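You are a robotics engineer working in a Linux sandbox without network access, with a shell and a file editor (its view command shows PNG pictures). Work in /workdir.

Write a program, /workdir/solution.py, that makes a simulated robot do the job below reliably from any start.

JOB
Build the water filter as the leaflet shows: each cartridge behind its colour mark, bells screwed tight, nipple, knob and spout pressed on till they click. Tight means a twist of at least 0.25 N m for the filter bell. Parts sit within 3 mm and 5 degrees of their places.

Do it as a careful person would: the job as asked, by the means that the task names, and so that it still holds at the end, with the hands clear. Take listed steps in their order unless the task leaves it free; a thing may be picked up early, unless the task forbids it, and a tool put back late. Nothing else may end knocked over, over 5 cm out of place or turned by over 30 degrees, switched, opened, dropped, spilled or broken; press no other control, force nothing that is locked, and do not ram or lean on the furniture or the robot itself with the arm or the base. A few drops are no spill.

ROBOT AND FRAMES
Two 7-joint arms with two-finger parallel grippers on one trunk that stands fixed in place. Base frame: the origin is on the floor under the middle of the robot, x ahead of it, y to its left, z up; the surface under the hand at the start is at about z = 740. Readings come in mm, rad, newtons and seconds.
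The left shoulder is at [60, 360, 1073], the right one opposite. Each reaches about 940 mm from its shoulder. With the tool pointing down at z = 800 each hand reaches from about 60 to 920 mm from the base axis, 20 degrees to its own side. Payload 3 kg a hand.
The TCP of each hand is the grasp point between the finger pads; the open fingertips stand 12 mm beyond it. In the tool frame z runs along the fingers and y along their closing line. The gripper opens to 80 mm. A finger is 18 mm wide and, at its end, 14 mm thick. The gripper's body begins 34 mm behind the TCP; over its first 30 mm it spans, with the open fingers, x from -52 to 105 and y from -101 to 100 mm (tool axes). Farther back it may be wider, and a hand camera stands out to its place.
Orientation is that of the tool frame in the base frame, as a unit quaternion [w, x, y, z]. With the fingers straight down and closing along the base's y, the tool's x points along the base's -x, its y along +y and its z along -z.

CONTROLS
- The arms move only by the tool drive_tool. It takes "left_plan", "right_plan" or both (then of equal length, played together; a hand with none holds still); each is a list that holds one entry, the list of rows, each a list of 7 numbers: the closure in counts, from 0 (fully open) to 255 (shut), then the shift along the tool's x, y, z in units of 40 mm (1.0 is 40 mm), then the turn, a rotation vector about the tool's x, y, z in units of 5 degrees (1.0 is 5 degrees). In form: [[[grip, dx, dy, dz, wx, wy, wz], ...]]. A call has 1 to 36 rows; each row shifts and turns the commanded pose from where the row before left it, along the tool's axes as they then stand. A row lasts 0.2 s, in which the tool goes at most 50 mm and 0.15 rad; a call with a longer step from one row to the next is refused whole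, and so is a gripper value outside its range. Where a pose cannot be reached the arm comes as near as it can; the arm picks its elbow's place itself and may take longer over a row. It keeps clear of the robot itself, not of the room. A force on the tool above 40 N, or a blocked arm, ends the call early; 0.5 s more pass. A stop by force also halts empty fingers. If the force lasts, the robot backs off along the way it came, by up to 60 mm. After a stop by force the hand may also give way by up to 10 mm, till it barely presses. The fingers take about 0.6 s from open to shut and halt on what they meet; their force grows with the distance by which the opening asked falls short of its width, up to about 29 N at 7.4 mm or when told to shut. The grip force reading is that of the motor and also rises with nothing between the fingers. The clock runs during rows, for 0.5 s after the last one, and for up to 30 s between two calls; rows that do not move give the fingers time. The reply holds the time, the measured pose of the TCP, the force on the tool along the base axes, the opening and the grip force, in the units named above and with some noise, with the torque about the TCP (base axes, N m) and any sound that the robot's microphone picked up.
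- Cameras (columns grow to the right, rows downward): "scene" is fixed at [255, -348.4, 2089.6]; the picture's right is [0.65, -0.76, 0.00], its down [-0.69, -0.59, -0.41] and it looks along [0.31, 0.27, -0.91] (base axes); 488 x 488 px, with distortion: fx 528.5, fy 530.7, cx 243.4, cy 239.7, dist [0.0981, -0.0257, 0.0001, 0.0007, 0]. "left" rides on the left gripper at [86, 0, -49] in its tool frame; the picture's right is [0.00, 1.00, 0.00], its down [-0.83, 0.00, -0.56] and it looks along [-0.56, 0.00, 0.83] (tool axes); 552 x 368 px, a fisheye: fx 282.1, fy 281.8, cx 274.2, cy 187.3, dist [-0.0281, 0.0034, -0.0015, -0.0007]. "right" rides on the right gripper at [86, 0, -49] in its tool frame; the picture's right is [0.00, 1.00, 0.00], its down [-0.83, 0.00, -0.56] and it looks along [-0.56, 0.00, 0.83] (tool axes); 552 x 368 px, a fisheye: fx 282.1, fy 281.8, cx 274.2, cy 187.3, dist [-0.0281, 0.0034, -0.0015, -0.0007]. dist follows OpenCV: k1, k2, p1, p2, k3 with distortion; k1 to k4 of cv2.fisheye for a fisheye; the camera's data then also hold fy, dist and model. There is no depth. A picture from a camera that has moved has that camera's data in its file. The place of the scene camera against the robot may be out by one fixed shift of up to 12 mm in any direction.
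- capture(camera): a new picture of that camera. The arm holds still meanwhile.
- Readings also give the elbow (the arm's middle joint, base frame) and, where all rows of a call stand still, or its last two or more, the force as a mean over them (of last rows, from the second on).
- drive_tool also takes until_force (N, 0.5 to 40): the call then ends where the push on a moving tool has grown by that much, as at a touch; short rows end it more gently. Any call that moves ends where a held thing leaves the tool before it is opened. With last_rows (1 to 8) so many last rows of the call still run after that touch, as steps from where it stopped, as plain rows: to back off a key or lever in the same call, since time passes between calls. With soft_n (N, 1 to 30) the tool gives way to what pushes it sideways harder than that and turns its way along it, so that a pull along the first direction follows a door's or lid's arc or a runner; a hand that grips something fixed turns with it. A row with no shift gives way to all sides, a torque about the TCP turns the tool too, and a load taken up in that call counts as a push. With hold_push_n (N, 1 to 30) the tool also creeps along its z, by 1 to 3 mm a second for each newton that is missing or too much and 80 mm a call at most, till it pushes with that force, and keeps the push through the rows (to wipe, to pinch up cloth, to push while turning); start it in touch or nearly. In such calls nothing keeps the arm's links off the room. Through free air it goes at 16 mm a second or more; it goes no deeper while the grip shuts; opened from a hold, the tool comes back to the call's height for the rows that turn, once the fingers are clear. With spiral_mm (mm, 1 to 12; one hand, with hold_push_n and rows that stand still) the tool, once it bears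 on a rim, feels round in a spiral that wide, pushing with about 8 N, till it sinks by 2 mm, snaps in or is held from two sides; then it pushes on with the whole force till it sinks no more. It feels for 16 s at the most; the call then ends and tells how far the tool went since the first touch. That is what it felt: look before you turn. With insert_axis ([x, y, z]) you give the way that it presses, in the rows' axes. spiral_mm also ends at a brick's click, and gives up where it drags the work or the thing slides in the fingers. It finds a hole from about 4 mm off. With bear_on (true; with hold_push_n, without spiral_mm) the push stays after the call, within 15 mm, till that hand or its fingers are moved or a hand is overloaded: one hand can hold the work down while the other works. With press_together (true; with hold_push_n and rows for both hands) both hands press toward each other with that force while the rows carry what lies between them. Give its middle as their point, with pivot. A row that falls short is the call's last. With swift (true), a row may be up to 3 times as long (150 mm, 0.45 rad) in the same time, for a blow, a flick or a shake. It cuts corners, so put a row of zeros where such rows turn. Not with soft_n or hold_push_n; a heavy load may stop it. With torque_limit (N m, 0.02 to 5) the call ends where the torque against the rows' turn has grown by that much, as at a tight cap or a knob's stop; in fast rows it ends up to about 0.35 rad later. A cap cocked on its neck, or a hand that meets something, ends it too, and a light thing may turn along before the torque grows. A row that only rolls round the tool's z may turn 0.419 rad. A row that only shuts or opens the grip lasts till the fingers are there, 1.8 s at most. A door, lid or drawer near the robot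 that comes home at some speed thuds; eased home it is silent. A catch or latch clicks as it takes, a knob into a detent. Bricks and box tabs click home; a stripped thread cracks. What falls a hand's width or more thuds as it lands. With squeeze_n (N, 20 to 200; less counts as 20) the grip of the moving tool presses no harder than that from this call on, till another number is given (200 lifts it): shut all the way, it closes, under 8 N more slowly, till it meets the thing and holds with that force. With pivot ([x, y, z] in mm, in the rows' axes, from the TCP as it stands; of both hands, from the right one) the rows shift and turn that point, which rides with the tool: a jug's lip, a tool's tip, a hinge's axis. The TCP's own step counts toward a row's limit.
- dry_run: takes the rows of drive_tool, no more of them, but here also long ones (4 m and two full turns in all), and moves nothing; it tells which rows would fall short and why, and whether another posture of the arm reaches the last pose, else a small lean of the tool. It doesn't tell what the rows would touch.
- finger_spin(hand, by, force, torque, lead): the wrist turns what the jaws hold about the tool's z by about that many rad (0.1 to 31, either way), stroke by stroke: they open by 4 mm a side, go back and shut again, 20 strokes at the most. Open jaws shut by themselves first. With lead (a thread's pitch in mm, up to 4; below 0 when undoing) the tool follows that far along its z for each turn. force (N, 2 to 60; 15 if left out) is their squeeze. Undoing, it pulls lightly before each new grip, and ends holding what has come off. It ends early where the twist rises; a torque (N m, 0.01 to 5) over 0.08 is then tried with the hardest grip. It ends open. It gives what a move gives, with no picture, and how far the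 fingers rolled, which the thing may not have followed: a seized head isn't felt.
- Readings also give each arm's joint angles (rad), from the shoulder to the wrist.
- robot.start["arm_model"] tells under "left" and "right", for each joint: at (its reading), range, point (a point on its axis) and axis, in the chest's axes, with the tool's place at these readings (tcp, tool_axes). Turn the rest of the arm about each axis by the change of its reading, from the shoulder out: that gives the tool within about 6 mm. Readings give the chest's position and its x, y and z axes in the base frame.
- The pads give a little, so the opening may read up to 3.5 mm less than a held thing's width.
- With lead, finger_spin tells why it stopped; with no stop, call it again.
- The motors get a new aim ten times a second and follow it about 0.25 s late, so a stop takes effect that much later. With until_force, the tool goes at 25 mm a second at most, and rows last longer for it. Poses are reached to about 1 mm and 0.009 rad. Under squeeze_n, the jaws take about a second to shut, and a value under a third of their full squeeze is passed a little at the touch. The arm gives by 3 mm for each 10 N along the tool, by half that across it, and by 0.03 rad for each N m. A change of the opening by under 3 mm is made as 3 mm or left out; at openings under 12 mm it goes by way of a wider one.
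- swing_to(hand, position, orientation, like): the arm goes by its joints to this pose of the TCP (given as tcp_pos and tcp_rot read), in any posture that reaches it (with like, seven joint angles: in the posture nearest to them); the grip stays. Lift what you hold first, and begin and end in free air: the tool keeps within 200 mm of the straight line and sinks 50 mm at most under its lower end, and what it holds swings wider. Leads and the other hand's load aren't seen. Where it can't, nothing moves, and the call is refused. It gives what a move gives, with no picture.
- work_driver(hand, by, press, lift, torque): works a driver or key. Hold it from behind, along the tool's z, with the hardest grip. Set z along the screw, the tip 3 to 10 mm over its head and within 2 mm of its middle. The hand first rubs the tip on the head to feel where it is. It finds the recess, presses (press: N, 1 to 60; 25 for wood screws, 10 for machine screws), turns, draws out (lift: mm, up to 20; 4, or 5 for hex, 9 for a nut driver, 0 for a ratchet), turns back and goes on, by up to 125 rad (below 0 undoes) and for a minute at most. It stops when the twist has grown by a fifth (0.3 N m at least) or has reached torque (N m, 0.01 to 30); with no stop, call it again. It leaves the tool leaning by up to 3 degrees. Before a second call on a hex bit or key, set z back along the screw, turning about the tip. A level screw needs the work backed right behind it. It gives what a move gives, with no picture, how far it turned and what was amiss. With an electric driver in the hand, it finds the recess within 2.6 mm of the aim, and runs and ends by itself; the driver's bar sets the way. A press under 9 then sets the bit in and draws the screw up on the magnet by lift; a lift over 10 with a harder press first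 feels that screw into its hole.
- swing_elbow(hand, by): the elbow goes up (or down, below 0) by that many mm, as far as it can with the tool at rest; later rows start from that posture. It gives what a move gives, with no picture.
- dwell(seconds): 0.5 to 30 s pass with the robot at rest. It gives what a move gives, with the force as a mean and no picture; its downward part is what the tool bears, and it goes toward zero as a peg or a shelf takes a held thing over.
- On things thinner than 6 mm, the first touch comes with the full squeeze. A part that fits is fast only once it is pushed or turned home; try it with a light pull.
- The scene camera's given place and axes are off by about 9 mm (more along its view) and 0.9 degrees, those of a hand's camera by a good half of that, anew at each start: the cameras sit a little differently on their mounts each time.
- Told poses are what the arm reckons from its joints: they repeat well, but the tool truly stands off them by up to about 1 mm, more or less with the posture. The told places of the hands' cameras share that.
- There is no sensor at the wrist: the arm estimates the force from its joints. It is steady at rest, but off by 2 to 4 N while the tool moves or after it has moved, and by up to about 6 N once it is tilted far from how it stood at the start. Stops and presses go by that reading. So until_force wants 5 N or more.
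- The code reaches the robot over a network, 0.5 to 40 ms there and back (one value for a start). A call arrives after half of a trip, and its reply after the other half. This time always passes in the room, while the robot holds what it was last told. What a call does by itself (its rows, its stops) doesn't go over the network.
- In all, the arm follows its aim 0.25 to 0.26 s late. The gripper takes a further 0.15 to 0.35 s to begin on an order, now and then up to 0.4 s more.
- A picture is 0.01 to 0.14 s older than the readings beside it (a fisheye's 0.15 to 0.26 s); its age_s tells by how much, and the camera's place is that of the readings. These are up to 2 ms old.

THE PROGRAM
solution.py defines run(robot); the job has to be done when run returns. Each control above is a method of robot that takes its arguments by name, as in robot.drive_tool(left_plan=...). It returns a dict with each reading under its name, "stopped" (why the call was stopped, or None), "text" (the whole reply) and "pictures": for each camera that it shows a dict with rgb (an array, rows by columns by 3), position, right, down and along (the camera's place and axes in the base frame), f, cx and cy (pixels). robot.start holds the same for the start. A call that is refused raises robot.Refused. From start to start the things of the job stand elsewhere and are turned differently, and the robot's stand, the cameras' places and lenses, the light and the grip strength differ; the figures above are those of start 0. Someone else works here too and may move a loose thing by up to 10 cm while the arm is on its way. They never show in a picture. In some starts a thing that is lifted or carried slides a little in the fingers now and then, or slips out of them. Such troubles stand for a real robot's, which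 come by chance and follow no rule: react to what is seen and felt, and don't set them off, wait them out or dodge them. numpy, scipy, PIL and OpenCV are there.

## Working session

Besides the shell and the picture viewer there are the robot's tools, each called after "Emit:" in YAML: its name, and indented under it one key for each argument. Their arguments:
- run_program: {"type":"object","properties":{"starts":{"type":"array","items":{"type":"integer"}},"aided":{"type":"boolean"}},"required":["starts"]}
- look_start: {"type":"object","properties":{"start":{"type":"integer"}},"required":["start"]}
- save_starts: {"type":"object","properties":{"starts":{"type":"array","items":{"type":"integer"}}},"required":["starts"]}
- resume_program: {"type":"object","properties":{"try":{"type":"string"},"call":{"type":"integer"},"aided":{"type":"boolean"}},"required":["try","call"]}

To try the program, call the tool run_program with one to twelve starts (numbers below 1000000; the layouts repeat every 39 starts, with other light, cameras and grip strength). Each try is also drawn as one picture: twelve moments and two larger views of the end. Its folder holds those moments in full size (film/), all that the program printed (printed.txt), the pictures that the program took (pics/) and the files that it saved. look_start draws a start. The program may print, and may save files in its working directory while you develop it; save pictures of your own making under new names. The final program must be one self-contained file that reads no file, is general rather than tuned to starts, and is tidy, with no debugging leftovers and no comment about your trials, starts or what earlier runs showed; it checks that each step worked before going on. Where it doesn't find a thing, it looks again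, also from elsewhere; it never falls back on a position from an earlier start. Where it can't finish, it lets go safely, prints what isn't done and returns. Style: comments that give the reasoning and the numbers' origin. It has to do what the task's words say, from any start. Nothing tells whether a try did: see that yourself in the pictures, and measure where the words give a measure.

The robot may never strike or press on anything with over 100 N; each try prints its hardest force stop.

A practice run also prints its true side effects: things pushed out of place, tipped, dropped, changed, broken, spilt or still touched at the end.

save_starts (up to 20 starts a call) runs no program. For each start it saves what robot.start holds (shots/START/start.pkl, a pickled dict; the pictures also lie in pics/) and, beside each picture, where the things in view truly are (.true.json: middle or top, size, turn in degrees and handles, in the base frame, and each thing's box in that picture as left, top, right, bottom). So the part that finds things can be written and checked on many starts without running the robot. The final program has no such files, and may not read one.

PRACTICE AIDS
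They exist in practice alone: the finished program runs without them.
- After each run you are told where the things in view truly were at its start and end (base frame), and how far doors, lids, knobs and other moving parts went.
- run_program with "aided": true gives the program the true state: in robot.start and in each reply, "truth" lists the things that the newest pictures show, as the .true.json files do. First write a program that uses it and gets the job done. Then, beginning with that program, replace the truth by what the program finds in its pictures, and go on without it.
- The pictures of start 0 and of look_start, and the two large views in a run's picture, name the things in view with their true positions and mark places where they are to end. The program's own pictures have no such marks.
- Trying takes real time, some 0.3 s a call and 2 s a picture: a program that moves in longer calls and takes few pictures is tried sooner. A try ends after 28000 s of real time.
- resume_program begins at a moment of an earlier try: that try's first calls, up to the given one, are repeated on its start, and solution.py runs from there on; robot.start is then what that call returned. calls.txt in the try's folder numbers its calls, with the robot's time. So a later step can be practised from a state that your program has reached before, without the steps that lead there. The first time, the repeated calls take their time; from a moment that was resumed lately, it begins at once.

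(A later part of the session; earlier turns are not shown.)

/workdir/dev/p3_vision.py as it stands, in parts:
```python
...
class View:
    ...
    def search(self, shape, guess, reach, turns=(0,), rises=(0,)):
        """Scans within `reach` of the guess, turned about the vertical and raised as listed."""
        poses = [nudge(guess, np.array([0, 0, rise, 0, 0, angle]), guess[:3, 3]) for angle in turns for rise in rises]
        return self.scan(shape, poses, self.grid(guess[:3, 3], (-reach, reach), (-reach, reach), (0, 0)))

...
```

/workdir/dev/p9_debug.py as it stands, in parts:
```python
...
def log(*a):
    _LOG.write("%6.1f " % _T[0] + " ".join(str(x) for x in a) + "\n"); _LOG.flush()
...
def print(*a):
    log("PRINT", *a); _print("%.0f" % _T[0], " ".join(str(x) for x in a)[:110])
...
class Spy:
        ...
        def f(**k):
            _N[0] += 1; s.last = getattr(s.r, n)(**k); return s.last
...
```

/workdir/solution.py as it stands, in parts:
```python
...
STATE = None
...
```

Emit:
run_program:
  starts: [3,4,5,6,8,9,13,22]
  aided: true

```text
start 3: the program ran to its end; ended at 108 s after 73 calls; force stops 0; side effects: none; picture: runs/021_start3/film.png
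truly, at the start (base frame, mm): filter base middle [660.0, -20.0, 769.0], turned -90.0 degrees; seal ring middle [612.0, 390.0, 754.0], turned -102.0 degrees; sediment cartridge middle [778.0, 265.0, 792.0], turned -102.0 degrees; seal ring middle [594.0, 304.0, 754.0], turned -102.0 degrees; carbon cartridge middle [760.0, 179.0, 792.0], turned -102.0 degrees; seal ring middle [576.0, 218.0, 754.0], turned -102.0 degrees; ceramic cartridge middle [796.0, 351.0, 792.0], turned -102.0 degrees; filter bell middle [762.0, -267.0, 804.0], turned -93.0 degrees; filter bell middle [758.0, -355.0, 804.0], turned -93.0 degrees; filter bell middle [753.0, -443.0, 804.0], turned -93.0 degrees; hose nipple middle [675.0, 216.0, 770.0], turned -102.0 degrees; swan spout middle [600.0, -399.0, 817.0], turned -3.0 degrees; tap knob middle [586.0, -276.0, 755.0], turned -93.0 degrees; baking tray middle [673.0, -351.0, 749.0], turned -93.0 degrees; aluminium tray middle [690.0, 284.0, 749.0], turned -102.0 degrees
truly, at the end (base frame, mm): filter base middle [660.0, -19.0, 769.0], turned -90.0 degrees; seal ring middle [685.0, -105.0, 782.0], turned -124.0 degrees; sediment cartridge middle [778.0, 265.0, 792.0], turned -102.0 degrees; seal ring middle [594.0, 304.0, 754.0], turned -102.0 degrees; carbon cartridge middle [760.0, 179.0, 792.0], turned -102.0 degrees; seal ring middle [576.0, 218.0, 754.0], turned -102.0 degrees; ceramic cartridge middle [796.0, 351.0, 792.0], turned -102.0 degrees; filter bell middle [762.0, -267.0, 804.0], turned -93.0 degrees; filter bell middle [758.0, -355.0, 804.0], turned -93.0 degrees; filter bell middle [753.0, -443.0, 804.0], turned -93.0 degrees; hose nipple middle [675.0, 216.0, 770.0], turned -102.0 degrees; swan spout middle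 [600.0, -399.0, 817.0], turned -3.0 degrees; tap knob middle [586.0, -276.0, 755.0], turned -93.0 degrees; baking tray middle [673.0, -351.0, 749.0], turned -93.0 degrees; aluminium tray middle [690.0, 284.0, 749.0], turned -102.0 degrees
78 seal ring 3: the ring does not lie round the neck
91 seal ring 3: the ring does not lie round the neck
104 seal ring 3: the ring does not lie round the neck
104 Not done: seal ring 3, seal ring 2, seal ring 1, cartridge 3, cartridge 2, cartridge 1, setting on bell 1, scr
end 108 s, 73 calls

start 4: the program ran to its end; ended at 698 s after 345 calls; force stops 0; side effects: none; picture: runs/021_start4/film.png
truly, at the start (base frame, mm): filter base middle [726.0, -24.0, 769.0], turned -92.0 degrees; seal ring middle [662.0, 391.0, 754.0], turned -102.0 degrees; sediment cartridge middle [828.0, 265.0, 792.0], turned -102.0 degrees; seal ring middle [644.0, 304.0, 754.0], turned -102.0 degrees; carbon cartridge middle [810.0, 179.0, 792.0], turned -102.0 degrees; seal ring middle [626.0, 218.0, 754.0], turned -102.0 degrees; ceramic cartridge middle [846.0, 351.0, 792.0], turned -102.0 degrees; filter bell middle [819.0, -260.0, 804.0], turned -91.0 degrees; filter bell middle [816.0, -348.0, 804.0], turned -91.0 degrees; filter bell middle [814.0, -436.0, 804.0], turned -91.0 degrees; hose nipple middle [725.0, 216.0, 770.0], turned -102.0 degrees; swan spout middle [660.0, -396.0, 817.0], turned -1.0 degrees; tap knob middle [643.0, -273.0, 755.0], turned -91.0 degrees; aluminium tray middle [740.0, 284.0, 749.0], turned -102.0 degrees; baking tray middle [731.0, -346.0, 749.0], turned -91.0 degrees
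truly, at the end (base frame, mm): filter base middle [727.0, -23.0, 769.0], turned -93.0 degrees; seal ring middle [747.0, -111.0, 776.0], turned -124.0 degrees; sediment cartridge middle [755.0, 62.0, 822.0], turned -124.0 degrees; seal ring middle [755.0, 62.0, 776.0], turned -132.0 degrees; carbon cartridge middle [751.0, -24.0, 822.0], turned -93.0 degrees; seal ring middle [751.0, -24.0, 776.0], turned -125.0 degrees; ceramic cartridge middle [748.0, -109.0, 822.0], turned -156.0 degrees; filter bell middle [751.0, -24.0, 838.0], turned -73.0 degrees; filter bell middle [755.0, 62.0, 838.0], turned -97.0 degrees; filter bell middle [747.0, -110.0, 838.0], turned -66.0 degrees; hose nipple middle [689.0, 91.0, 800.0], turned -113.0 degrees; swan spout middle [650.0, -132.0, 848.0], turned -92.0 degrees; tap knob middle [682.0, -64.0, 791.0], turned -79.0 degrees; baking tray middle [731.0, -346.0, 749.0], turned -91.0 degrees; aluminium tray middle [740.0, 284.0, 749.0], turned -102.0 degrees
354 setting on bell 2: the bell stopped on the rim
439 screwing bell 2 tight: the bell is not tight yet
695 The filter is built.
end 698 s, 345 calls

start 5: the program ran to its end; ended at 644 s after 321 calls; force stops 0; side effects: none; picture: runs/021_start5/film.png
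truly, at the start (base frame, mm): filter base middle [709.0, 24.0, 769.0], turned -92.0 degrees; seal ring middle [662.0, 440.0, 754.0], turned -102.0 degrees; sediment cartridge middle [828.0, 315.0, 792.0], turned -102.0 degrees; seal ring middle [644.0, 354.0, 754.0], turned -102.0 degrees; carbon cartridge middle [810.0, 229.0, 792.0], turned -102.0 degrees; seal ring middle [626.0, 268.0, 754.0], turned -102.0 degrees; ceramic cartridge middle [846.0, 401.0, 792.0], turned -102.0 degrees; filter bell middle [825.0, -187.0, 804.0], turned -90.0 degrees; filter bell middle [825.0, -275.0, 804.0], turned -90.0 degrees; filter bell middle [825.0, -363.0, 804.0], turned -90.0 degrees; hose nipple middle [725.0, 265.0, 770.0], turned -102.0 degrees; swan spout middle [670.0, -327.0, 817.0], turned 0.0 degrees; tap knob middle [650.0, -205.0, 755.0], turned -90.0 degrees; baking tray middle [740.0, -275.0, 749.0], turned -90.0 degrees; aluminium tray middle [740.0, 334.0, 749.0], turned -102.0 degrees; filter leaflet middle [1006.0, 16.0, 873.0], turned -90.0 degrees
truly, at the end (base frame, mm): filter base middle [711.0, 27.0, 769.0], turned -92.0 degrees; seal ring middle [731.0, -60.0, 776.0], turned -133.0 degrees; sediment cartridge middle [738.0, 111.0, 822.0], turned -130.0 degrees; seal ring middle [734.0, 26.0, 776.0], turned -137.0 degrees; carbon cartridge middle [735.0, 26.0, 822.0], turned -149.0 degrees; seal ring middle [738.0, 111.0, 776.0], turned -113.0 degrees; ceramic cartridge middle [732.0, -60.0, 822.0], turned -148.0 degrees; filter bell middle [732.0, -60.0, 838.0], turned -78.0 degrees; filter bell middle [735.0, 26.0, 838.0], turned -86.0 degrees; filter bell middle [738.0, 112.0, 838.0], turned -33.0 degrees; hose nipple middle [672.0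, 140.0, 800.0], turned -114.0 degrees; swan spout middle [635.0, -83.0, 848.0], turned -92.0 degrees; tap knob middle [666.0, -15.0, 791.0], turned -80.0 degrees; aluminium tray middle [740.0, 334.0, 749.0], turned -102.0 degrees; baking tray middle [740.0, -275.0, 749.0], turned -90.0 degrees
641 The filter is built.
end 644 s, 321 calls

start 6: the program ran to its end; ended at 653 s after 327 calls; force stops 0; side effects: none; picture: runs/021_start6/film.png
truly, at the start (base frame, mm): filter base middle [652.0, -25.0, 769.0], turned -93.0 degrees; seal ring middle [577.0, 401.0, 754.0], turned -93.0 degrees; sediment cartridge middle [760.0, 304.0, 792.0], turned -93.0 degrees; seal ring middle [573.0, 314.0, 754.0], turned -93.0 degrees; carbon cartridge middle [756.0, 216.0, 792.0], turned -93.0 degrees; seal ring middle [568.0, 226.0, 754.0], turned -93.0 degrees; ceramic cartridge middle [765.0, 392.0, 792.0], turned -93.0 degrees; filter bell middle [770.0, -262.0, 804.0], turned -94.0 degrees; filter bell middle [764.0, -350.0, 804.0], turned -94.0 degrees; filter bell middle [759.0, -438.0, 804.0], turned -94.0 degrees; hose nipple middle [667.0, 239.0, 770.0], turned -93.0 degrees; swan spout middle [606.0, -392.0, 817.0], turned -4.0 degrees; tap knob middle [594.0, -269.0, 755.0], turned -94.0 degrees; aluminium tray middle [671.0, 308.0, 749.0], turned -93.0 degrees; baking tray middle [680.0, -345.0, 749.0], turned -94.0 degrees
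truly, at the end (base frame, mm): filter base middle [654.0, -24.0, 769.0], turned -93.0 degrees; seal ring middle [673.0, -112.0, 776.0], turned -136.0 degrees; sediment cartridge middle [682.0, 60.0, 822.0], turned -119.0 degrees; seal ring middle [678.0, -25.0, 776.0], turned -134.0 degrees; carbon cartridge middle [678.0, -26.0, 822.0], turned -99.0 degrees; seal ring middle [682.0, 61.0, 776.0], turned -110.0 degrees; ceramic cartridge middle [673.0, -111.0, 822.0], turned -149.0 degrees; filter bell middle [673.0, -111.0, 838.0], turned -75.0 degrees; filter bell middle [678.0, -26.0, 838.0], turned -91.0 degrees; filter bell middle [683.0, 60.0, 838.0], turned -38.0 degrees; hose nipple middle [617.0, 90.0, 800.0], turned -108.0 degrees; swan spout middle [576.0, -132.0, 848.0], turned -93.0 degrees; tap knob middle [609.0, -65.0, 791.0], turned -80.0 degrees; aluminium tray middle [671.0, 308.0, 749.0], turned -93.0 degrees; baking tray middle [680.0, -345.0, 749.0], turned -94.0 degrees
443 setting on bell 3: the bell stopped on the rim
650 The filter is built.
end 653 s, 327 calls

start 8: the program ran to its end; ended at 133 s after 92 calls; force stops 0; side effects: none; picture: runs/021_start8/film.png
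truly, at the start (base frame, mm): filter base middle [682.0, 72.0, 769.0], turned -86.0 degrees; seal ring middle [662.0, 491.0, 754.0], turned -102.0 degrees; sediment cartridge middle [828.0, 365.0, 792.0], turned -102.0 degrees; seal ring middle [644.0, 404.0, 754.0], turned -102.0 degrees; carbon cartridge middle [810.0, 279.0, 792.0], turned -102.0 degrees; seal ring middle [626.0, 318.0, 754.0], turned -102.0 degrees; ceramic cartridge middle [846.0, 451.0, 792.0], turned -102.0 degrees; filter bell middle [810.0, -139.0, 804.0], turned -89.0 degrees; filter bell middle [811.0, -227.0, 804.0], turned -89.0 degrees; filter bell middle [813.0, -315.0, 804.0], turned -89.0 degrees; hose nipple middle [725.0, 316.0, 770.0], turned -102.0 degrees; swan spout middle [657.0, -281.0, 817.0], turned 1.0 degrees; tap knob middle [635.0, -160.0, 755.0], turned -89.0 degrees; baking tray middle [726.0, -228.0, 749.0], turned -89.0 degrees
truly, at the end (base frame, mm): filter base middle [683.0, 73.0, 769.0], turned -86.0 degrees; seal ring middle [707.0, 74.0, 783.0], turned -121.0 degrees; sediment cartridge middle [828.0, 365.0, 792.0], turned -102.0 degrees; seal ring middle [712.0, -12.0, 776.0], turned -122.0 degrees; carbon cartridge middle [810.0, 279.0, 792.0], turned -102.0 degrees; seal ring middle [626.0, 318.0, 754.0], turned -102.0 degrees; ceramic cartridge middle [846.0, 451.0, 792.0], turned -102.0 degrees; filter bell middle [810.0, -139.0, 804.0], turned -89.0 degrees; filter bell middle [811.0, -227.0, 804.0], turned -89.0 degrees; filter bell middle [813.0, -315.0, 804.0], turned -89.0 degrees; hose nipple middle [725.0, 316.0, 770.0], turned -102.0 degrees; swan spout middle [657.0, -281.0, 817.0], turned 1.0 degrees; tap knob middle [635.0, -160.0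, 755.0], turned -89.0 degrees; aluminium tray middle [740.0, 384.0, 749.0], turned -102.0 degrees; baking tray middle [726.0, -228.0, 749.0], turned -89.0 degrees
105 seal ring 2: the ring does not lie round the neck
117 seal ring 2: the ring does not lie round the neck
129 seal ring 2: the ring does not lie round the neck
129 Not done: seal ring 2, seal ring 1, cartridge 3, cartridge 2, cartridge 1, setting on bell 1, screwing bell 1 
end 133 s, 92 calls

start 9: the program ran to its end; ended at 135 s after 91 calls; force stops 0; side effects: none; picture: runs/021_start9/film.png
truly, at the start (base frame, mm): filter base middle [710.0, -70.0, 769.0], turned -90.0 degrees; seal ring middle [662.0, 341.0, 754.0], turned -102.0 degrees; sediment cartridge middle [828.0, 215.0, 792.0], turned -102.0 degrees; seal ring middle [644.0, 254.0, 754.0], turned -102.0 degrees; carbon cartridge middle [810.0, 129.0, 792.0], turned -102.0 degrees; seal ring middle [626.0, 168.0, 754.0], turned -102.0 degrees; ceramic cartridge middle [846.0, 301.0, 792.0], turned -102.0 degrees; filter bell middle [821.0, -284.0, 804.0], turned -92.0 degrees; filter bell middle [818.0, -372.0, 804.0], turned -92.0 degrees; filter bell middle [814.0, -460.0, 804.0], turned -92.0 degrees; hose nipple middle [725.0, 166.0, 770.0], turned -102.0 degrees; swan spout middle [660.0, -417.0, 817.0], turned -3.0 degrees; tap knob middle [646.0, -294.0, 755.0], turned -92.0 degrees; baking tray middle [733.0, -368.0, 749.0], turned -92.0 degrees; aluminium tray middle [740.0, 234.0, 749.0], turned -102.0 degrees
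truly, at the end (base frame, mm): filter base middle [710.0, -70.0, 769.0], turned -90.0 degrees; seal ring middle [662.0, 341.0, 754.0], turned -102.0 degrees; sediment cartridge middle [828.0, 215.0, 792.0], turned -102.0 degrees; seal ring middle [734.0, -70.0, 783.0], turned -127.0 degrees; carbon cartridge middle [810.0, 129.0, 792.0], turned -102.0 degrees; seal ring middle [734.0, -156.0, 776.0], turned -128.0 degrees; ceramic cartridge middle [846.0, 301.0, 792.0], turned -102.0 degrees; filter bell middle [821.0, -284.0, 804.0], turned -92.0 degrees; filter bell middle [818.0, -372.0, 804.0], turned -92.0 degrees; filter bell middle [814.0, -460.0, 804.0], turned -92.0 degrees; hose nipple middle [725.0, 166.0, 770.0], turned -102.0 degrees; swan spout middle [660.0, -417.0, 817.0], turned -3.0 degrees; tap knob middle [646.0, -294.0, 755.0], turned -92.0 degrees; baking tray middle [733.0, -368.0, 749.0], turned -92.0 degrees; aluminium tray middle [740.0, 234.0, 749.0], turned -102.0 degrees
107 seal ring 2: the ring does not lie round the neck
119 seal ring 2: the ring does not lie round the neck
131 seal ring 2: the ring does not lie round the neck
131 Not done: seal ring 2, seal ring 1, cartridge 3, cartridge 2, cartridge 1, setting on bell 1, screwing bell 1 
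end 135 s, 91 calls

start 13: the program ran to its end; ended at 160 s after 111 calls; force stops 0; side effects: none; picture: runs/021_start13/film.png
truly, at the start (base frame, mm): filter base middle [761.0, 17.0, 769.0], turned -89.0 degrees; seal ring middle [673.0, 449.0, 754.0], turned -93.0 degrees; sediment cartridge middle [856.0, 350.0, 792.0], turned -93.0 degrees; seal ring middle [668.0, 361.0, 754.0], turned -93.0 degrees; carbon cartridge middle [851.0, 262.0, 792.0], turned -93.0 degrees; seal ring middle [663.0, 273.0, 754.0], turned -93.0 degrees; ceramic cartridge middle [861.0, 438.0, 792.0], turned -93.0 degrees; filter bell middle [843.0, -207.0, 804.0], turned -84.0 degrees; filter bell middle [852.0, -295.0, 804.0], turned -84.0 degrees; filter bell middle [861.0, -382.0, 804.0], turned -84.0 degrees; hose nipple middle [762.0, 286.0, 770.0], turned -93.0 degrees; swan spout middle [703.0, -362.0, 817.0], turned 6.0 degrees; tap knob middle [671.0, -243.0, 755.0], turned -84.0 degrees; aluminium tray middle [766.0, 356.0, 749.0], turned -93.0 degrees; baking tray middle [768.0, -304.0, 749.0], turned -84.0 degrees
truly, at the end (base frame, mm): filter base middle [762.0, 18.0, 769.0], turned -89.0 degrees; seal ring middle [787.0, -68.0, 776.0], turned -129.0 degrees; sediment cartridge middle [856.0, 350.0, 792.0], turned -93.0 degrees; seal ring middle [785.0, 18.0, 776.0], turned -116.0 degrees; carbon cartridge middle [851.0, 262.0, 792.0], turned -93.0 degrees; seal ring middle [785.0, 104.0, 783.0], turned -102.0 degrees; ceramic cartridge middle [861.0, 438.0, 792.0], turned -93.0 degrees; filter bell middle [843.0, -207.0, 804.0], turned -84.0 degrees; filter bell middle [852.0, -295.0, 804.0], turned -84.0 degrees; filter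 bell middle [861.0, -382.0, 804.0], turned -84.0 degrees; hose nipple middle [762.0, 286.0, 770.0], turned -93.0 degrees; swan spout middle [703.0, -362.0, 817.0], turned 6.0 degrees; tap knob middle [671.0, -243.0, 755.0], turned -84.0 degrees; aluminium tray middle [766.0, 356.0, 749.0], turned -93.0 degrees; baking tray middle [768.0, -304.0, 749.0], turned -84.0 degrees
133 seal ring 1: the ring does not lie round the neck
145 seal ring 1: the ring does not lie round the neck
156 seal ring 1: the ring does not lie round the neck
156 Not done: seal ring 1, cartridge 3, cartridge 2, cartridge 1, setting on bell 1, screwing bell 1 tight, settin
end 160 s, 111 calls

start 22: the program ran to its end; ended at 652 s after 317 calls; force stops 0; side effects: none; picture: runs/021_start22/film.png
truly, at the start (base frame, mm): filter base middle [691.0, -131.0, 769.0], turned -92.0 degrees; seal ring middle [654.0, 298.0, 754.0], turned -102.0 degrees; sediment cartridge middle [819.0, 172.0, 792.0], turned -102.0 degrees; seal ring middle [635.0, 212.0, 754.0], turned -102.0 degrees; carbon cartridge middle [800.0, 86.0, 792.0], turned -102.0 degrees; seal ring middle [617.0, 126.0, 754.0], turned -102.0 degrees; ceramic cartridge middle [837.0, 258.0, 792.0], turned -102.0 degrees; filter bell middle [825.0, -337.0, 804.0], turned -90.0 degrees; filter bell middle [825.0, -425.0, 804.0], turned -90.0 degrees; filter bell middle [825.0, -513.0, 804.0], turned -90.0 degrees; hose nipple middle [716.0, 123.0, 770.0], turned -102.0 degrees; swan spout middle [670.0, -477.0, 817.0], turned 0.0 degrees; tap knob middle [650.0, -355.0, 755.0], turned -90.0 degrees; aluminium tray middle [731.0, 191.0, 749.0], turned -102.0 degrees; baking tray middle [740.0, -425.0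, 749.0], turned -90.0 degrees
truly, at the end (base frame, mm): filter base middle [692.0, -129.0, 769.0], turned -93.0 degrees; seal ring middle [711.0, -216.0, 776.0], turned -118.0 degrees; sediment cartridge middle [721.0, -45.0, 822.0], turned -121.0 degrees; seal ring middle [721.0, -44.0, 776.0], turned -128.0 degrees; carbon cartridge middle [716.0, -131.0, 822.0], turned -100.0 degrees; seal ring middle [716.0, -131.0, 776.0], turned -121.0 degrees; ceramic cartridge middle [711.0, -216.0, 822.0], turned -117.0 degrees; filter bell middle [711.0, -216.0, 838.0], turned -70.0 degrees; filter bell middle [722.0, -45.0, 838.0], turned -47.0 degrees; filter bell middle [716.0, -131.0, 838.0], turned -50.0 degrees; hose nipple middle [656.0, -15.0, 800.0], turned -115.0 degrees; swan spout middle [614.0, -236.0, 848.0], turned -94.0 degrees; tap knob middle [647.0, -169.0, 791.0], turned -58.0 degrees; baking tray middle [740.0, -425.0, 749.0], turned -90.0 degrees; aluminium tray middle [731.0, 191.0, 749.0], turned -102.0 degrees
650 The filter is built.
end 652 s, 317 calls
```

```bash
cd /workdir && cat > dev/f.sh <<'E'
#!/bin/bash
# f.sh RUN t0 t1 [regex] : compact log
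awk -v a=$2 -v b=$3 '$1+0>=a && $1+0<=b' /workdir/runs/$1/log.txt | sed 's/ STATE .*//; s/  */ /g; s/\[ /[/g; s/ \]/]/g; s/ e \[[^]]*\] \[[^]]*\]//; s/stopped in row \([0-9]*\) ([a-z]* hand): the force on the tool changed.*/TOUCH row \1/' | grep -E "${4:-.}" | cut -c1-${W:-200}
E
chmod +x dev/f.sh; dev/f.sh 021_start3 56 92 | grep -v "fit base"; echo; dev/f.sh 021_start9 83 108 | grep -v "fit base"
```

```text
 58.7 #37 l [649. -112.7 935.7] hd-37 tl12 F [0.16, 0.11, -0.91] o 5.4 g 20.2 
 58.7 fit ring v38 sc 0.85 [665.49 -92.5 927.07] lean [-1.42 -1.31] yaw -36.7 vs exp [0.3 -0.67 2.7] [1.81 -0.05 0.] | err [-0.56 0.45 1.07] tilt 2 yaw -127.0
 60.9 #39 l [667.3 -125.6 809.7] hd-37 tl12 F [0.39, 1.01, -1.16] o 5.4 g 20.0 
 60.9 fit ring v40 sc 0.69 [683.04 -105.64 800.96] lean [1.28 -1.14] yaw -36.6 vs exp [-0.34 -0.34 0.75] [0.15 1.48 0.] | err [-0.91 0.32 0.96] tilt 0 yaw -127.0
 62.6 #41 l [668.4 -125.6 802.6] hd-37 tl14 F [-0.03, 1.07, -0.44] o 5.4 g 19.5 
 63.7 #42 l [668.6 -125.8 802.3] hd-37 tl14 F [-0.49, 1.46, 1.68] o 5.4 g 19.3 
 64.9 #43 l [668.3 -126.6 802.4] hd-37 tl14 F [-0.6, -0.61, 0.99] o 12.1 g 0.0 
 66.2 #44 l [668.2 -126. 825.6] hd-37 tl14 F [0.55, 1.84, -1.62] o 12.4 g 0.1 
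 68.1 #45 l [657.7 -86.6 940.1] hd-37 tl13 F [-0.07, 0.61, -0.53] o 12.4 g 0.1 
 68.1 fit ring v46 sc 0.64 [685.16 -105.56 784.79] lean [-0.96 1.14] yaw -179.7 vs exp [-0.28 -0.44 10.79] [1.14 0.96 -0.] | err [0.13 -0.52 2.79] tilt 16 yaw -122.0
 69.4 #47 l [657.1 -86.3 940.1] hd-37 tl13 F [0.25, 0.23, -0.62] o 51.5 g 0.1 
 71.6 #48 l [685.1 -105.6 812.2] hd-36 tl0 F [-0.53, 1.4, -1.0] o 51.5 g 0.1 
 74.3 #49 l [685.3 -105.8 798.8] hd-37 tl0 F [-0.6, 1.6, 1.0] o 51.5 g 0.0 ["TOUCH row 11
 75.7 #50 l [684.6 -105.7 823.6] hd-37 tl0 F [-0.37, 1.13, -2.03] o 51.5 g 0.0 
 77.6 #51 l [685.2 -105.7 939.8] hd-37 tl0 F [-0.61, 1.44, -1.08] o 51.5 g 0.1 
 77.6 fit ring v52 sc 0.82 [684.73 -106.14 780.43] lean [0.81 -0.65] yaw -179.9 vs exp [-0.13 0. 6.43] [-0.66 -0.81 0.] | err [-0.24 -1.16 -0.57] tilt 12 yaw -124.0
 77.6 PRINT seal ring 3: the ring does not lie round the neck
 79.1 #53 l [685.4 -105.5 969.6] hd-37 tl0 F [-0.8, 1.7, -1.5] o 51.5 g 0.0 
 80.2 #54 l [685.5 -105.6 969.5] hd-37 tl0 F [-0.76, 1.63, -1.61] o 20.3 g 0.1 
 81.4 #55 l [684.9 -106.5 939.6] hd-37 tl0 F [0.15, 0.79, -0.26] o 20.3 g 0.0 
 81.4 fit ring v56 sc 0.78 [684.75 -106.34 781.48] lean [1.45 -0.91] yaw -179.9 vs exp [-0.23 0.04 7.48] [-0.91 -1.45 -0.] | err [-0.19 -1.37 0.48] tilt 12 yaw -124.0
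 82.7 #57 l [685. -106.4 939.7] hd-37 tl0 F [0.03, 1.21, 0.05] o 51.5 g 0.0 
 84.6 #58 l [684.2 -106. 812.2] hd-37 tl0 F [-0.2, 1.72, -0.68] o 51.5 g 0.0 
 87.5 #59 l [684.9 -106.6 798.2] hd-37 tl0 F [0.0, 1.6, 0.6] o 51.5 g 0.0 ["TOUCH row 12
 88.9 #60 l [684.4 -105.8 823.5] hd-37 tl0 F [-0.67, 0.81, -1.88] o 51.5 g 0.1 
 90.8 #61 l [684.7 -105.9 939.7] hd-37 tl0 F [-0.01, 1.19, -0.47] o 51.5 g 0.1 
 90.8 fit ring v62 sc 0.86 [684.7 -106.28 780.54] lean [1.47 -0.99] yaw -179.9 vs exp [-0.2 0.04 6.54] [-0.99 -1.47 0.] | err [-0.24 -1.32 0.54] tilt 12 yaw -124.0
 90.8 PRINT seal ring 3: the ring does not lie round the neck

 83.8 #56 l [639. 229.6 788.8] hd-10 tl12 F [3.43, 0.3, 0.59] o 5.5 g 20.8 
 87.3 #57 l [696. -77.6 937.7] hd-33 tl12 F [3.63, 0.78, 1.36] o 5.5 g 21.0 
 87.3 fit ring v58 sc 0.89 [711.37 -55.12 928.19] lean [0.08 -1.22] yaw -32.7 vs exp [0.04 0.55 2.11] [1.13 0.85 0.] | err [0.38 1.84 1.19] tilt 1 yaw -126.0
 89.5 #59 l [719.2 -90.8 809.4] hd-32 tl13 F [2.75, 2.71, 0.49] o 5.5 g 20.4 
 89.5 fit ring v60 sc 0.63 [734.37 -68.11 799.12] lean [1.59 -1.61] yaw -32.2 vs exp [-0.16 0.23 -0.33] [0.48 2.1 -0.] | err [0.43 1.84 0.11] tilt 1 yaw -125.0
 91.2 #61 l [718.9 -90.4 805.] hd-33 tl15 F [1.55, 2.67, 1.62] o 5.5 g 21.0 
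 92.6 #62 l [719.7 -90.8 802.8] hd-33 tl15 F [2.29, 2.45, 2.88] o 5.5 g 21.0 
 94.2 #63 l [719. -91.8 802.9] hd-33 tl15 F [0.3, 1.14, 4.18] o 12.2 g 0.1 
 95.6 #64 l [719.6 -91. 827.6] hd-33 tl15 F [1.83, 2.18, 1.32] o 12.6 g 0.0 
 97.7 #65 l [701.7 -47.3 939.4] hd-33 tl15 F [2.41, 1.19, 3.55] o 12.6 g 0.0 
 97.7 fit ring v66 sc 0.67 [734.3 -68.45 782.37] lean [0.26 -0.84] yaw 179.8 vs exp [-0.09 0.1 8.37] [-0.84 -0.26 -0.] | err [-0.69 1.52 1.37] tilt 15 yaw -127.0
 99.0 #67 l [701.6 -47.4 939.4] hd-33 tl15 F [2.58, 1.1, 3.72] o 51.4 g 0.1 
 101.2 #68 l [734.3 -68.3 812.5] hd-32 tl2 F [2.96, -0.01, -1.17] o 51.4 g 0.1 
 103.8 #69 l [734.7 -68.5 800.7] hd-32 tl2 F [2.2, 1.0, -0.2] o 51.4 g 0.0 ["TOUCH row 10
 105.2 #70 l [734.2 -68.2 825.7] hd-32 tl2 F [2.18, 1.51, 0.2] o 51.4 g 0.0 
 107.1 #71 l [734.3 -67.8 940.2] hd-32 tl2 F [0.08, 0.67, 1.43] o 51.4 g 0.1 
 107.1 fit ring v72 sc 0.68 [734.46 -68.04 790.72] lean [1.28 -1.] yaw 179.8 vs exp [-0.3 -0.03 16.72] [-1. -1.28 -0.] | err [-0.49 1.93 9.72] tilt 15 yaw -127.0
 107.1 PRINT seal ring 2: the ring does not lie round the neck
```

```bash
cd /workdir && dev/f.sh 021_start8 80 130 "TOUCH|fit ring" ; dev/f.sh 021_start13 108 160 "TOUCH|fit ring"; python3 dev/show.py 021_start3 46 52 62 021_start9 66 72 021_start8 66-73 021_start13 86-92 sc=4 "box=(360,320)" cols=4
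```

```text
 85.8 fit ring v58 sc 0.81 [682.25 86.99 926.13] lean [0.2 -0.45] yaw -28.8 vs exp [-1.06 -0.25 1.96] [-0.01 0.64 0.] | err [-1.74 1.98 1.13] tilt 1 yaw -121.0
 88.2 fit ring v60 sc 0.73 [705.91 75.99 800.17] lean [0.26 0.02] yaw -28.8 vs exp [0.03 0.19 0.26] [0.04 -0.17 -0.] | err [-1.08 0.99 1.17] tilt 0 yaw -121.0
 96.2 fit ring v66 sc 0.68 [706.85 75.38 783.95] lean [1.11 0.21] yaw -176.1 vs exp [-0.19 -0.15 9.95] [0.13 -1.12 -0.] | err [-1.11 0.38 1.95] tilt 16 yaw -119.0
 102.2 #69 l [706.9 75.6 799.7] hd-24 tl0 F [0.2, 0.9, -0.5] o 51.5 g 0.2 ["TOUCH row 10
 105.4 fit ring v72 sc 0.74 [707.02 75.67 789.99] lean [0.51 -0.52] yaw -176.0 vs exp [-0.11 0.1 15.99] [-0.55 -0.48 -0.] | err [0.04 1.66 8.99] tilt 15 yaw -121.0
 107.8 fit ring v75 sc 0.71 [707.02 75.58 789.73] lean [0.57 -0.48] yaw -176.0 vs exp [-0.13 0.09 15.73] [-0.52 -0.54 -0.] | err [0.04 1.57 8.73] tilt 15 yaw -121.0
 113.5 #78 l [707.2 75.2 799.5] hd-23 tl0 F [-1.5, -0.3, 0.2] o 51.5 g 0.0 ["TOUCH row 10
 116.7 fit ring v81 sc 0.72 [706.84 75.77 789.91] lean [0.63 -0.49] yaw -176.0 vs exp [-0.1 0.02 15.91] [-0.53 -0.59 -0.] | err [-0.14 1.75 8.91] tilt 14 yaw -121.0
 120.5 fit ring v85 sc 0.70 [707.18 76.16 789.65] lean [0.75 -0.24] yaw -176.0 vs exp [-0.17 -0.05 15.65] [-0.29 -0.73 -0.] | err [0.21 2.15 8.65] tilt 14 yaw -121.0
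 126.2 #88 l [707. 76. 799.7] hd-23 tl0 F [-0.5, -0.6, 0.2] o 51.5 g 0.1 ["TOUCH row 11
 129.4 fit ring v91 sc 0.71 [707. 75.87 789.5] lean [0.28 -0.18] yaw -176.0 vs exp [-0.22 -0.01 15.5] [-0.2 -0.27 -0.] | err [0.01 1.86 8.5] tilt 14 yaw -121.0
 108.2 fit ring v74 sc 0.43 [663.58 273.04 752.43] lean [-0. -0.] yaw -5.8 vs exp [-1.22 0.3 0.46] [0. -0. -0.] | err [0.58 0.04 0.43] tilt 0 yaw -93.0
 114.8 fit ring v78 sc 0.89 [760.24 112.77 927.91] lean [-0.39 1.31] yaw -19.3 vs exp [2.2 0.76 2.31] [-1.26 -0.95 0.] | err [0.22 -0.18 0.91] tilt 2 yaw -102.0
 117.0 fit ring v80 sc 0.68 [784.06 103.48 799.92] lean [-0.1 0.31] yaw -19.7 vs exp [-0.17 0.02 0.23] [-0.02 -0. -0.] | err [0.06 -0.51 0.92] tilt 0 yaw -102.0
 124.2 fit ring v86 sc 0.76 [784.22 104.04 783.24] lean [1.15 -0.17] yaw -178.7 vs exp [-0.32 -0.04 9.24] [-0.19 -1.15 -0.] | err [-0.74 0.04 2.24] tilt 15 yaw -101.0
 130.0 #89 l [783.7 103.4 801.3] hd-19 tl0 F [-0.9, 1.8, 3.1] o 51.6 g 0.2 ["TOUCH row 10
 133.3 fit ring v92 sc 0.73 [783.92 103.61 790.71] lean [2.51 -0.41] yaw -178.8 vs exp [-0.34 0.15 16.71] [-0.46 -2.5 -0.] | err [-1. -0.4 9.71] tilt 15 yaw -102.0
 135.6 fit ring v95 sc 0.73 [783.89 103.61 790.81] lean [2.61 -0.16] yaw -178.8 vs exp [-0.35 0.09 16.81] [-0.21 -2.61 -0.] | err [-1.02 -0.39 9.81] tilt 15 yaw -102.0
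 141.4 #98 l [783.9 103.6 800.8] hd-19 tl0 F [0.2, 3.2, 1.3] o 51.6 g 0.2 ["TOUCH row 10
 144.6 fit ring v101 sc 0.76 [784.02 103.77 790.12] lean [1.65 0.] yaw -178.7 vs exp [-0.35 -0.08 16.12] [-0.03 -1.65 -0.] | err [-0.92 -0.23 9.12] tilt 14 yaw -102.0
 147.0 fit ring v104 sc 0.71 [783.83 103.51 790.38] lean [0.94 -0.35] yaw -178.8 vs exp [-0.13 0.11 16.38] [-0.37 -0.93 -0.] | err [-1.13 -0.5 9.38] tilt 14 yaw -102.0
 152.9 #107 l [784.9 103.5 800.5] hd-19 tl0 F [0.0, 2.1, 1.0] o 51.6 g 0.7 ["TOUCH row 11
 156.1 fit ring v110 sc 0.73 [783.75 103.67 790.49] lean [1.57 -0.24] yaw -178.7 vs exp [-0.24 0.09 16.49] [-0.28 -1.57 -0.] | err [-1.2 -0.34 9.49] tilt 14 yaw -102.0
```

View /workdir/v/a.png

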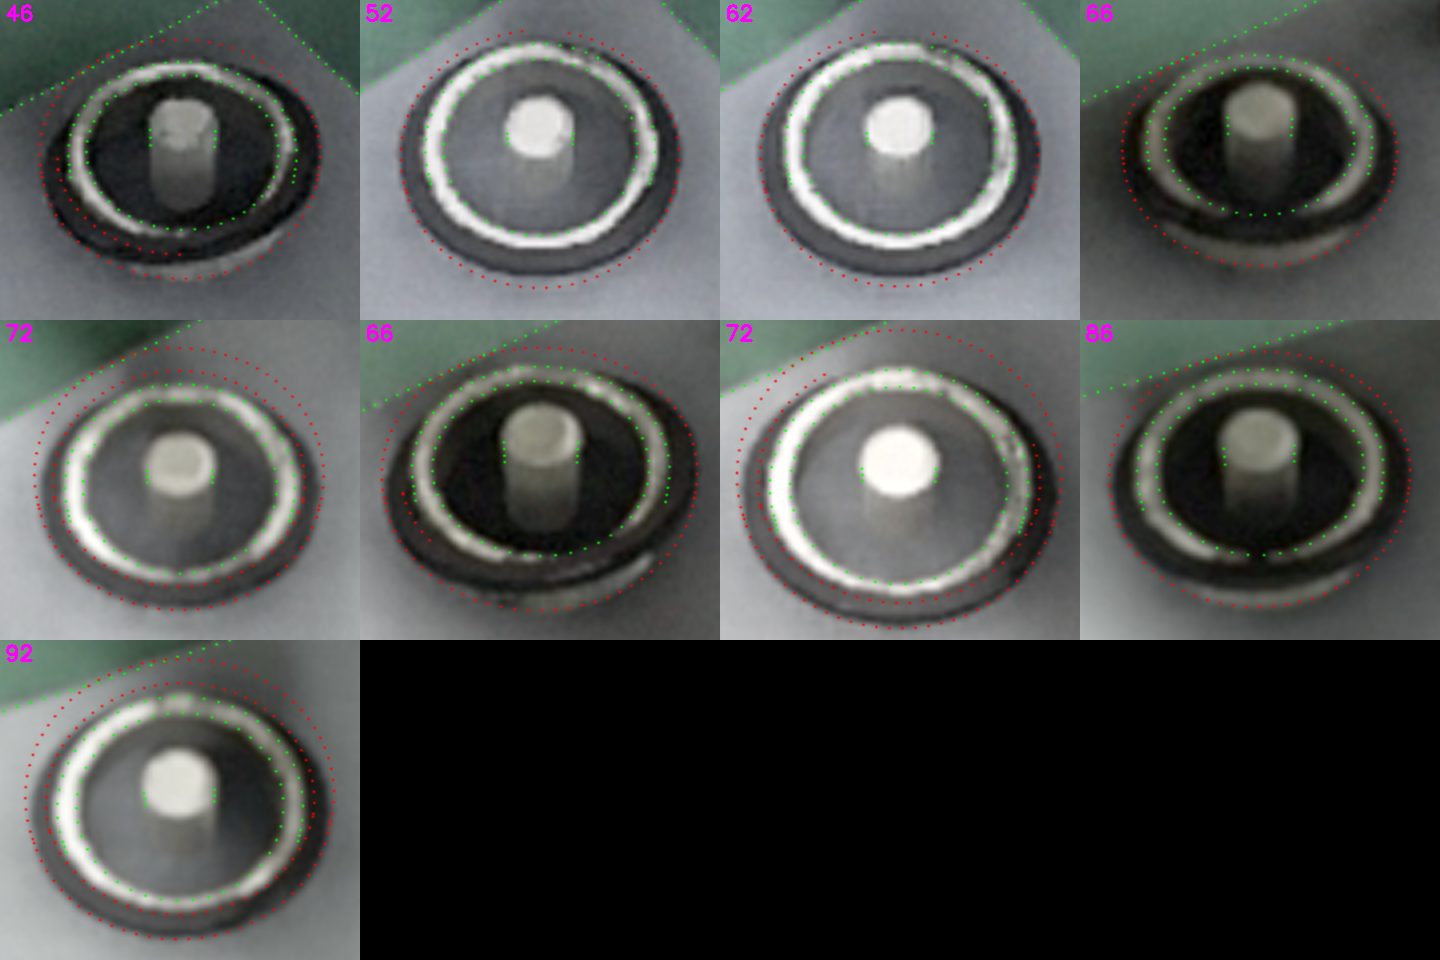

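```bash
cd /workdir && cat > dev/ringstat.py <<'E'
import sys,re,glob,numpy as np
np.set_printoptions(suppress=True,precision=1,linewidth=200,floatmode='fixed',sign=' ')
def vec(l,key): return np.array(re.search(re.escape(key)+r' ?\[(.*?)\]',l)[1].split(),float)
for f in sorted(g for a in sys.argv[1:] for g in glob.glob(f'/workdir/runs/{a}*/log.txt')):
    L=open(f).read().split('\n')
    for i,l in enumerate(L):
        if 'fit ring' in l and 796<vec(l,re.search(r'sc [\d.]+',l)[0])[2]<806 and 'fit base' in L[i+1]:
            b=L[i+1]; m=[x for x in L[i+2:i+6] if '#' in x]; hd=np.radians(float(re.search(r'hd(\S+)',m[0])[1])); R=np.array([[np.cos(hd),np.sin(hd)],[-np.sin(hd),np.cos(hd)]])
            after=[x for x in L[i+2:] if 'fit ring' in x][0]
            first=[x for x in L[:i] if 'fit ring' in x][-1]
            side=np.sign((R@(np.array(re.search(r'l \[(.*?)\]',m[0])[1].split(),float)[:2]-vec(l,re.search(r'sc [\d.]+',l)[0])[:2]))[1])
            print(f.split('/')[3][4:].ljust(8),'side %+d'%side,'true-neck',R@(vec(b,'err')-vec(l,'err'))[:2],'hand e',R@vec(m[1],' e')[:2],'open e',R@vec(m[2],' e')[:2],'lean1',R@vec(first,'lean'),'lean2',R@vec(l,'lean'),'tilt',re.search(r'tilt (\S+)',l)[1].rjust(2),re.search(r'tl\S+',m[1])[0],'z',re.search(r'l \[(.*?)\]',m[1])[1].split()[2],'-> tilt',re.search(r'tilt (\S+)',after)[1])
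E
python3 dev/ringstat.py 018 021
```

```text
start1   side -1 true-neck [ 0.5  0.2] hand e [ 0.6 -0.7] open e [ 0.7 -2.2] lean1 [ 0.1 -0.6] lean2 [ 1.0 -0.3] tilt  0 tl13 z 801.8 -> tilt 0
start1   side -1 true-neck [-0.1 -0.4] hand e [ 0.2 -0.1] open e [ 0.1 -1.3] lean1 [ 1.5 -2.1] lean2 [ 0.3 -0.5] tilt  1 tl14 z 803.5 -> tilt 0
start13  side -1 true-neck [-0.8  0.3] hand e [-0.4 -0.4] open e [-0.3 -1.4] lean1 [ 0.8  0.1] lean2 [ 0.0 -0.3] tilt  0 tl17 z 803.3 -> tilt 0
start13  side -1 true-neck [ 1.3 -0.1] hand e [-0.7 -0.2] open e [-0.7 -1.5] lean1 [-0.1 -0.1] lean2 [-0.3 -0.1] tilt  0 tl12 z 803.8 -> tilt 12
start13  side +1 true-neck [ 0.4  0.2] hand e [ 0.4 -0.6] open e [ 0.3  1.0] lean1 [-0.1  0.6] lean2 [-0.1  0.0] tilt  0 tl12 z 803.8 -> tilt 12
start2   side -1 true-neck [-1.7 -1.6] hand e [-1.3 -1.1] open e [-1.3 -1.5] lean1 [ 10.1   2.1] lean2 [ 0.5  0.4] tilt  1 tl22 z 807.5 -> tilt 0
start2   side -1 true-neck [ 1.0  0.2] hand e [-0.3 -2.2] open e [-0.2 -3.4] lean1 [ 0.2 -0.6] lean2 [-0.1 -0.1] tilt  0 tl12 z 802.9 -> tilt 17
start2   side +1 true-neck [-0.6  1.3] hand e [-0.5  0.2] open e [ 0.1  0.4] lean1 [ 0.6  1.8] lean2 [ 0.5  0.2] tilt  1 tl13 z 834.7 -> tilt 1
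start2   side +1 true-neck [ 0.6 -0.3] hand e [-0.0 -0.2] open e [-0.4  1.6] lean1 [-0.2 -0.3] lean2 [-0.1 -0.4] tilt  1 tl13 z 802.9 -> tilt 0
start13  side -1 true-neck [-0.7  0.3] hand e [-0.3 -0.1] open e [-0.4 -1.1] lean1 [-0.7 -0.1] lean2 [-1.4 -0.4] tilt  2 tl14 z 804. -> tilt 0
start13  side -1 true-neck [ 0.4 -0.3] hand e [ 0.1  0.0] open e [-0.3 -1.0] lean1 [-3.2 -0.2] lean2 [ 0.0  0.2] tilt  0 tl9 z 802.7 -> tilt 0
start13  side +1 true-neck [ 0.6  0.2] hand e [ 0.0 -0.1] open e [-0.1  1.1] lean1 [-0.8  1.1] lean2 [-0.2  0.3] tilt  0 tl11 z 802.9 -> tilt 15
start22  side -1 true-neck [-0.7 -0.3] hand e [-0.1  0.2] open e [-0.2 -0.8] lean1 [ 6.8 -0.1] lean2 [-1.7 -1.7] tilt  3 tl34 z 805. -> tilt 0
start22  side +1 true-neck [-1.6  0.8] hand e [ 0.2 -0.2] open e [ 0.1  0.2] lean1 [ 0.8 -0.7] lean2 [-0.8  0.2] tilt  2 tl12 z 802. -> tilt 0
start22  side -1 true-neck [-0.3  0.4] hand e [-0.1  0.0] open e [-0.2 -1.1] lean1 [-1.9 -0.0] lean2 [-0.1 -0.1] tilt  1 tl10 z 801.9 -> tilt 0
start3   side -1 true-neck [ 1.3  0.5] hand e [ 0.3 -0.0] open e [ 0.5 -0.9] lean1 [-0.3 -1.9] lean2 [ 1.7 -0.1] tilt  0 tl14 z 802.3 -> tilt 16
start4   side -1 true-neck [-0.6  0.7] hand e [-0.4  0.1] open e [-0.1 -0.9] lean1 [ 0.2 -0.2] lean2 [-0.2  0.1] tilt  0 tl13 z 801.7 -> tilt 15
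start4   side +1 true-neck [-2.0  1.4] hand e [-0.0 -0.1] open e [ 0.0  0.0] lean1 [-0.6  1.4] lean2 [-0.2 -1.1] tilt  0 tl11 z 801.6 -> tilt 13
start4   side -1 true-neck [-0.6  0.5] hand e [-0.3  0.2] open e [-0.3 -0.5] lean1 [ 0.2 -0.7] lean2 [-0.3 -0.3] tilt  1 tl12 z 803.2 -> tilt 0
start5   side -1 true-neck [-0.3  0.1] hand e [ 0.1 -0.2] open e [-0.2 -2.7] lean1 [ 0.2 -0.3] lean2 [-0.2 -0.2] tilt  1 tl12 z 802.3 -> tilt 0
start5   side -1 true-neck [ 1.1  0.6] hand e [ 0.1 -0.0] open e [ 0.0 -1.5] lean1 [-0.4 -0.2] lean2 [-0.0  0.1] tilt  0 tl12 z 801.6 -> tilt 0
start5   side +1 true-neck [-1.6  1.8] hand e [ 0.2  0.1] open e [ 0.2  0.1] lean1 [-1.0  0.5] lean2 [-0.2 -0.1] tilt  1 tl11 z 801.5 -> tilt 0
start6   side -1 true-neck [ 0.1  0.1] hand e [ 0.2  0.0] open e [ 0.5 -1.3] lean1 [-1.0 -0.6] lean2 [ 1.1 -0.1] tilt  0 tl12 z 802.2 -> tilt 0
start6   side -1 true-neck [ 0.5  0.3] hand e [-0.2 -0.1] open e [-0.1 -1.1] lean1 [ 1.0  0.2] lean2 [ 0.1 -0.6] tilt  1 tl13 z 801.7 -> tilt 0
start6   side +1 true-neck [-0.3 -0.7] hand e [-0.0  0.1] open e [-0.0  1.7] lean1 [ 1.2 -1.5] lean2 [-0.1  0.7] tilt  2 tl13 z 801.8 -> tilt 0
start8   side -1 true-neck [ 0.6 -0.1] hand e [ 0.2  0.0] open e [ 0.1 -1.2] lean1 [ 0.7 -3.2] lean2 [-0.3 -0.5] tilt  1 tl13 z 804. -> tilt 0
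start8   side -1 true-neck [ 1.1  1.6] hand e [ 0.3 -0.2] open e [ 0.1 -1.4] lean1 [ 0.4 -0.3] lean2 [ 0.2  0.1] tilt  0 tl13 z 801.8 -> tilt 16
start9   side +1 true-neck [-0.2  0.4] hand e [ 0.0  0.3] open e [-0.2  0.9] lean1 [ 1.9  1.4] lean2 [ 0.1 -0.0] tilt  0 tl20 z 805. -> tilt 0
start9   side -1 true-neck [ 0.5 -0.2] hand e [ 0.9  0.1] open e [ 0.8 -1.1] lean1 [ 0.7 -1.0] lean2 [ 2.2 -0.5] tilt  1 tl15 z 802.8 -> tilt 15
```

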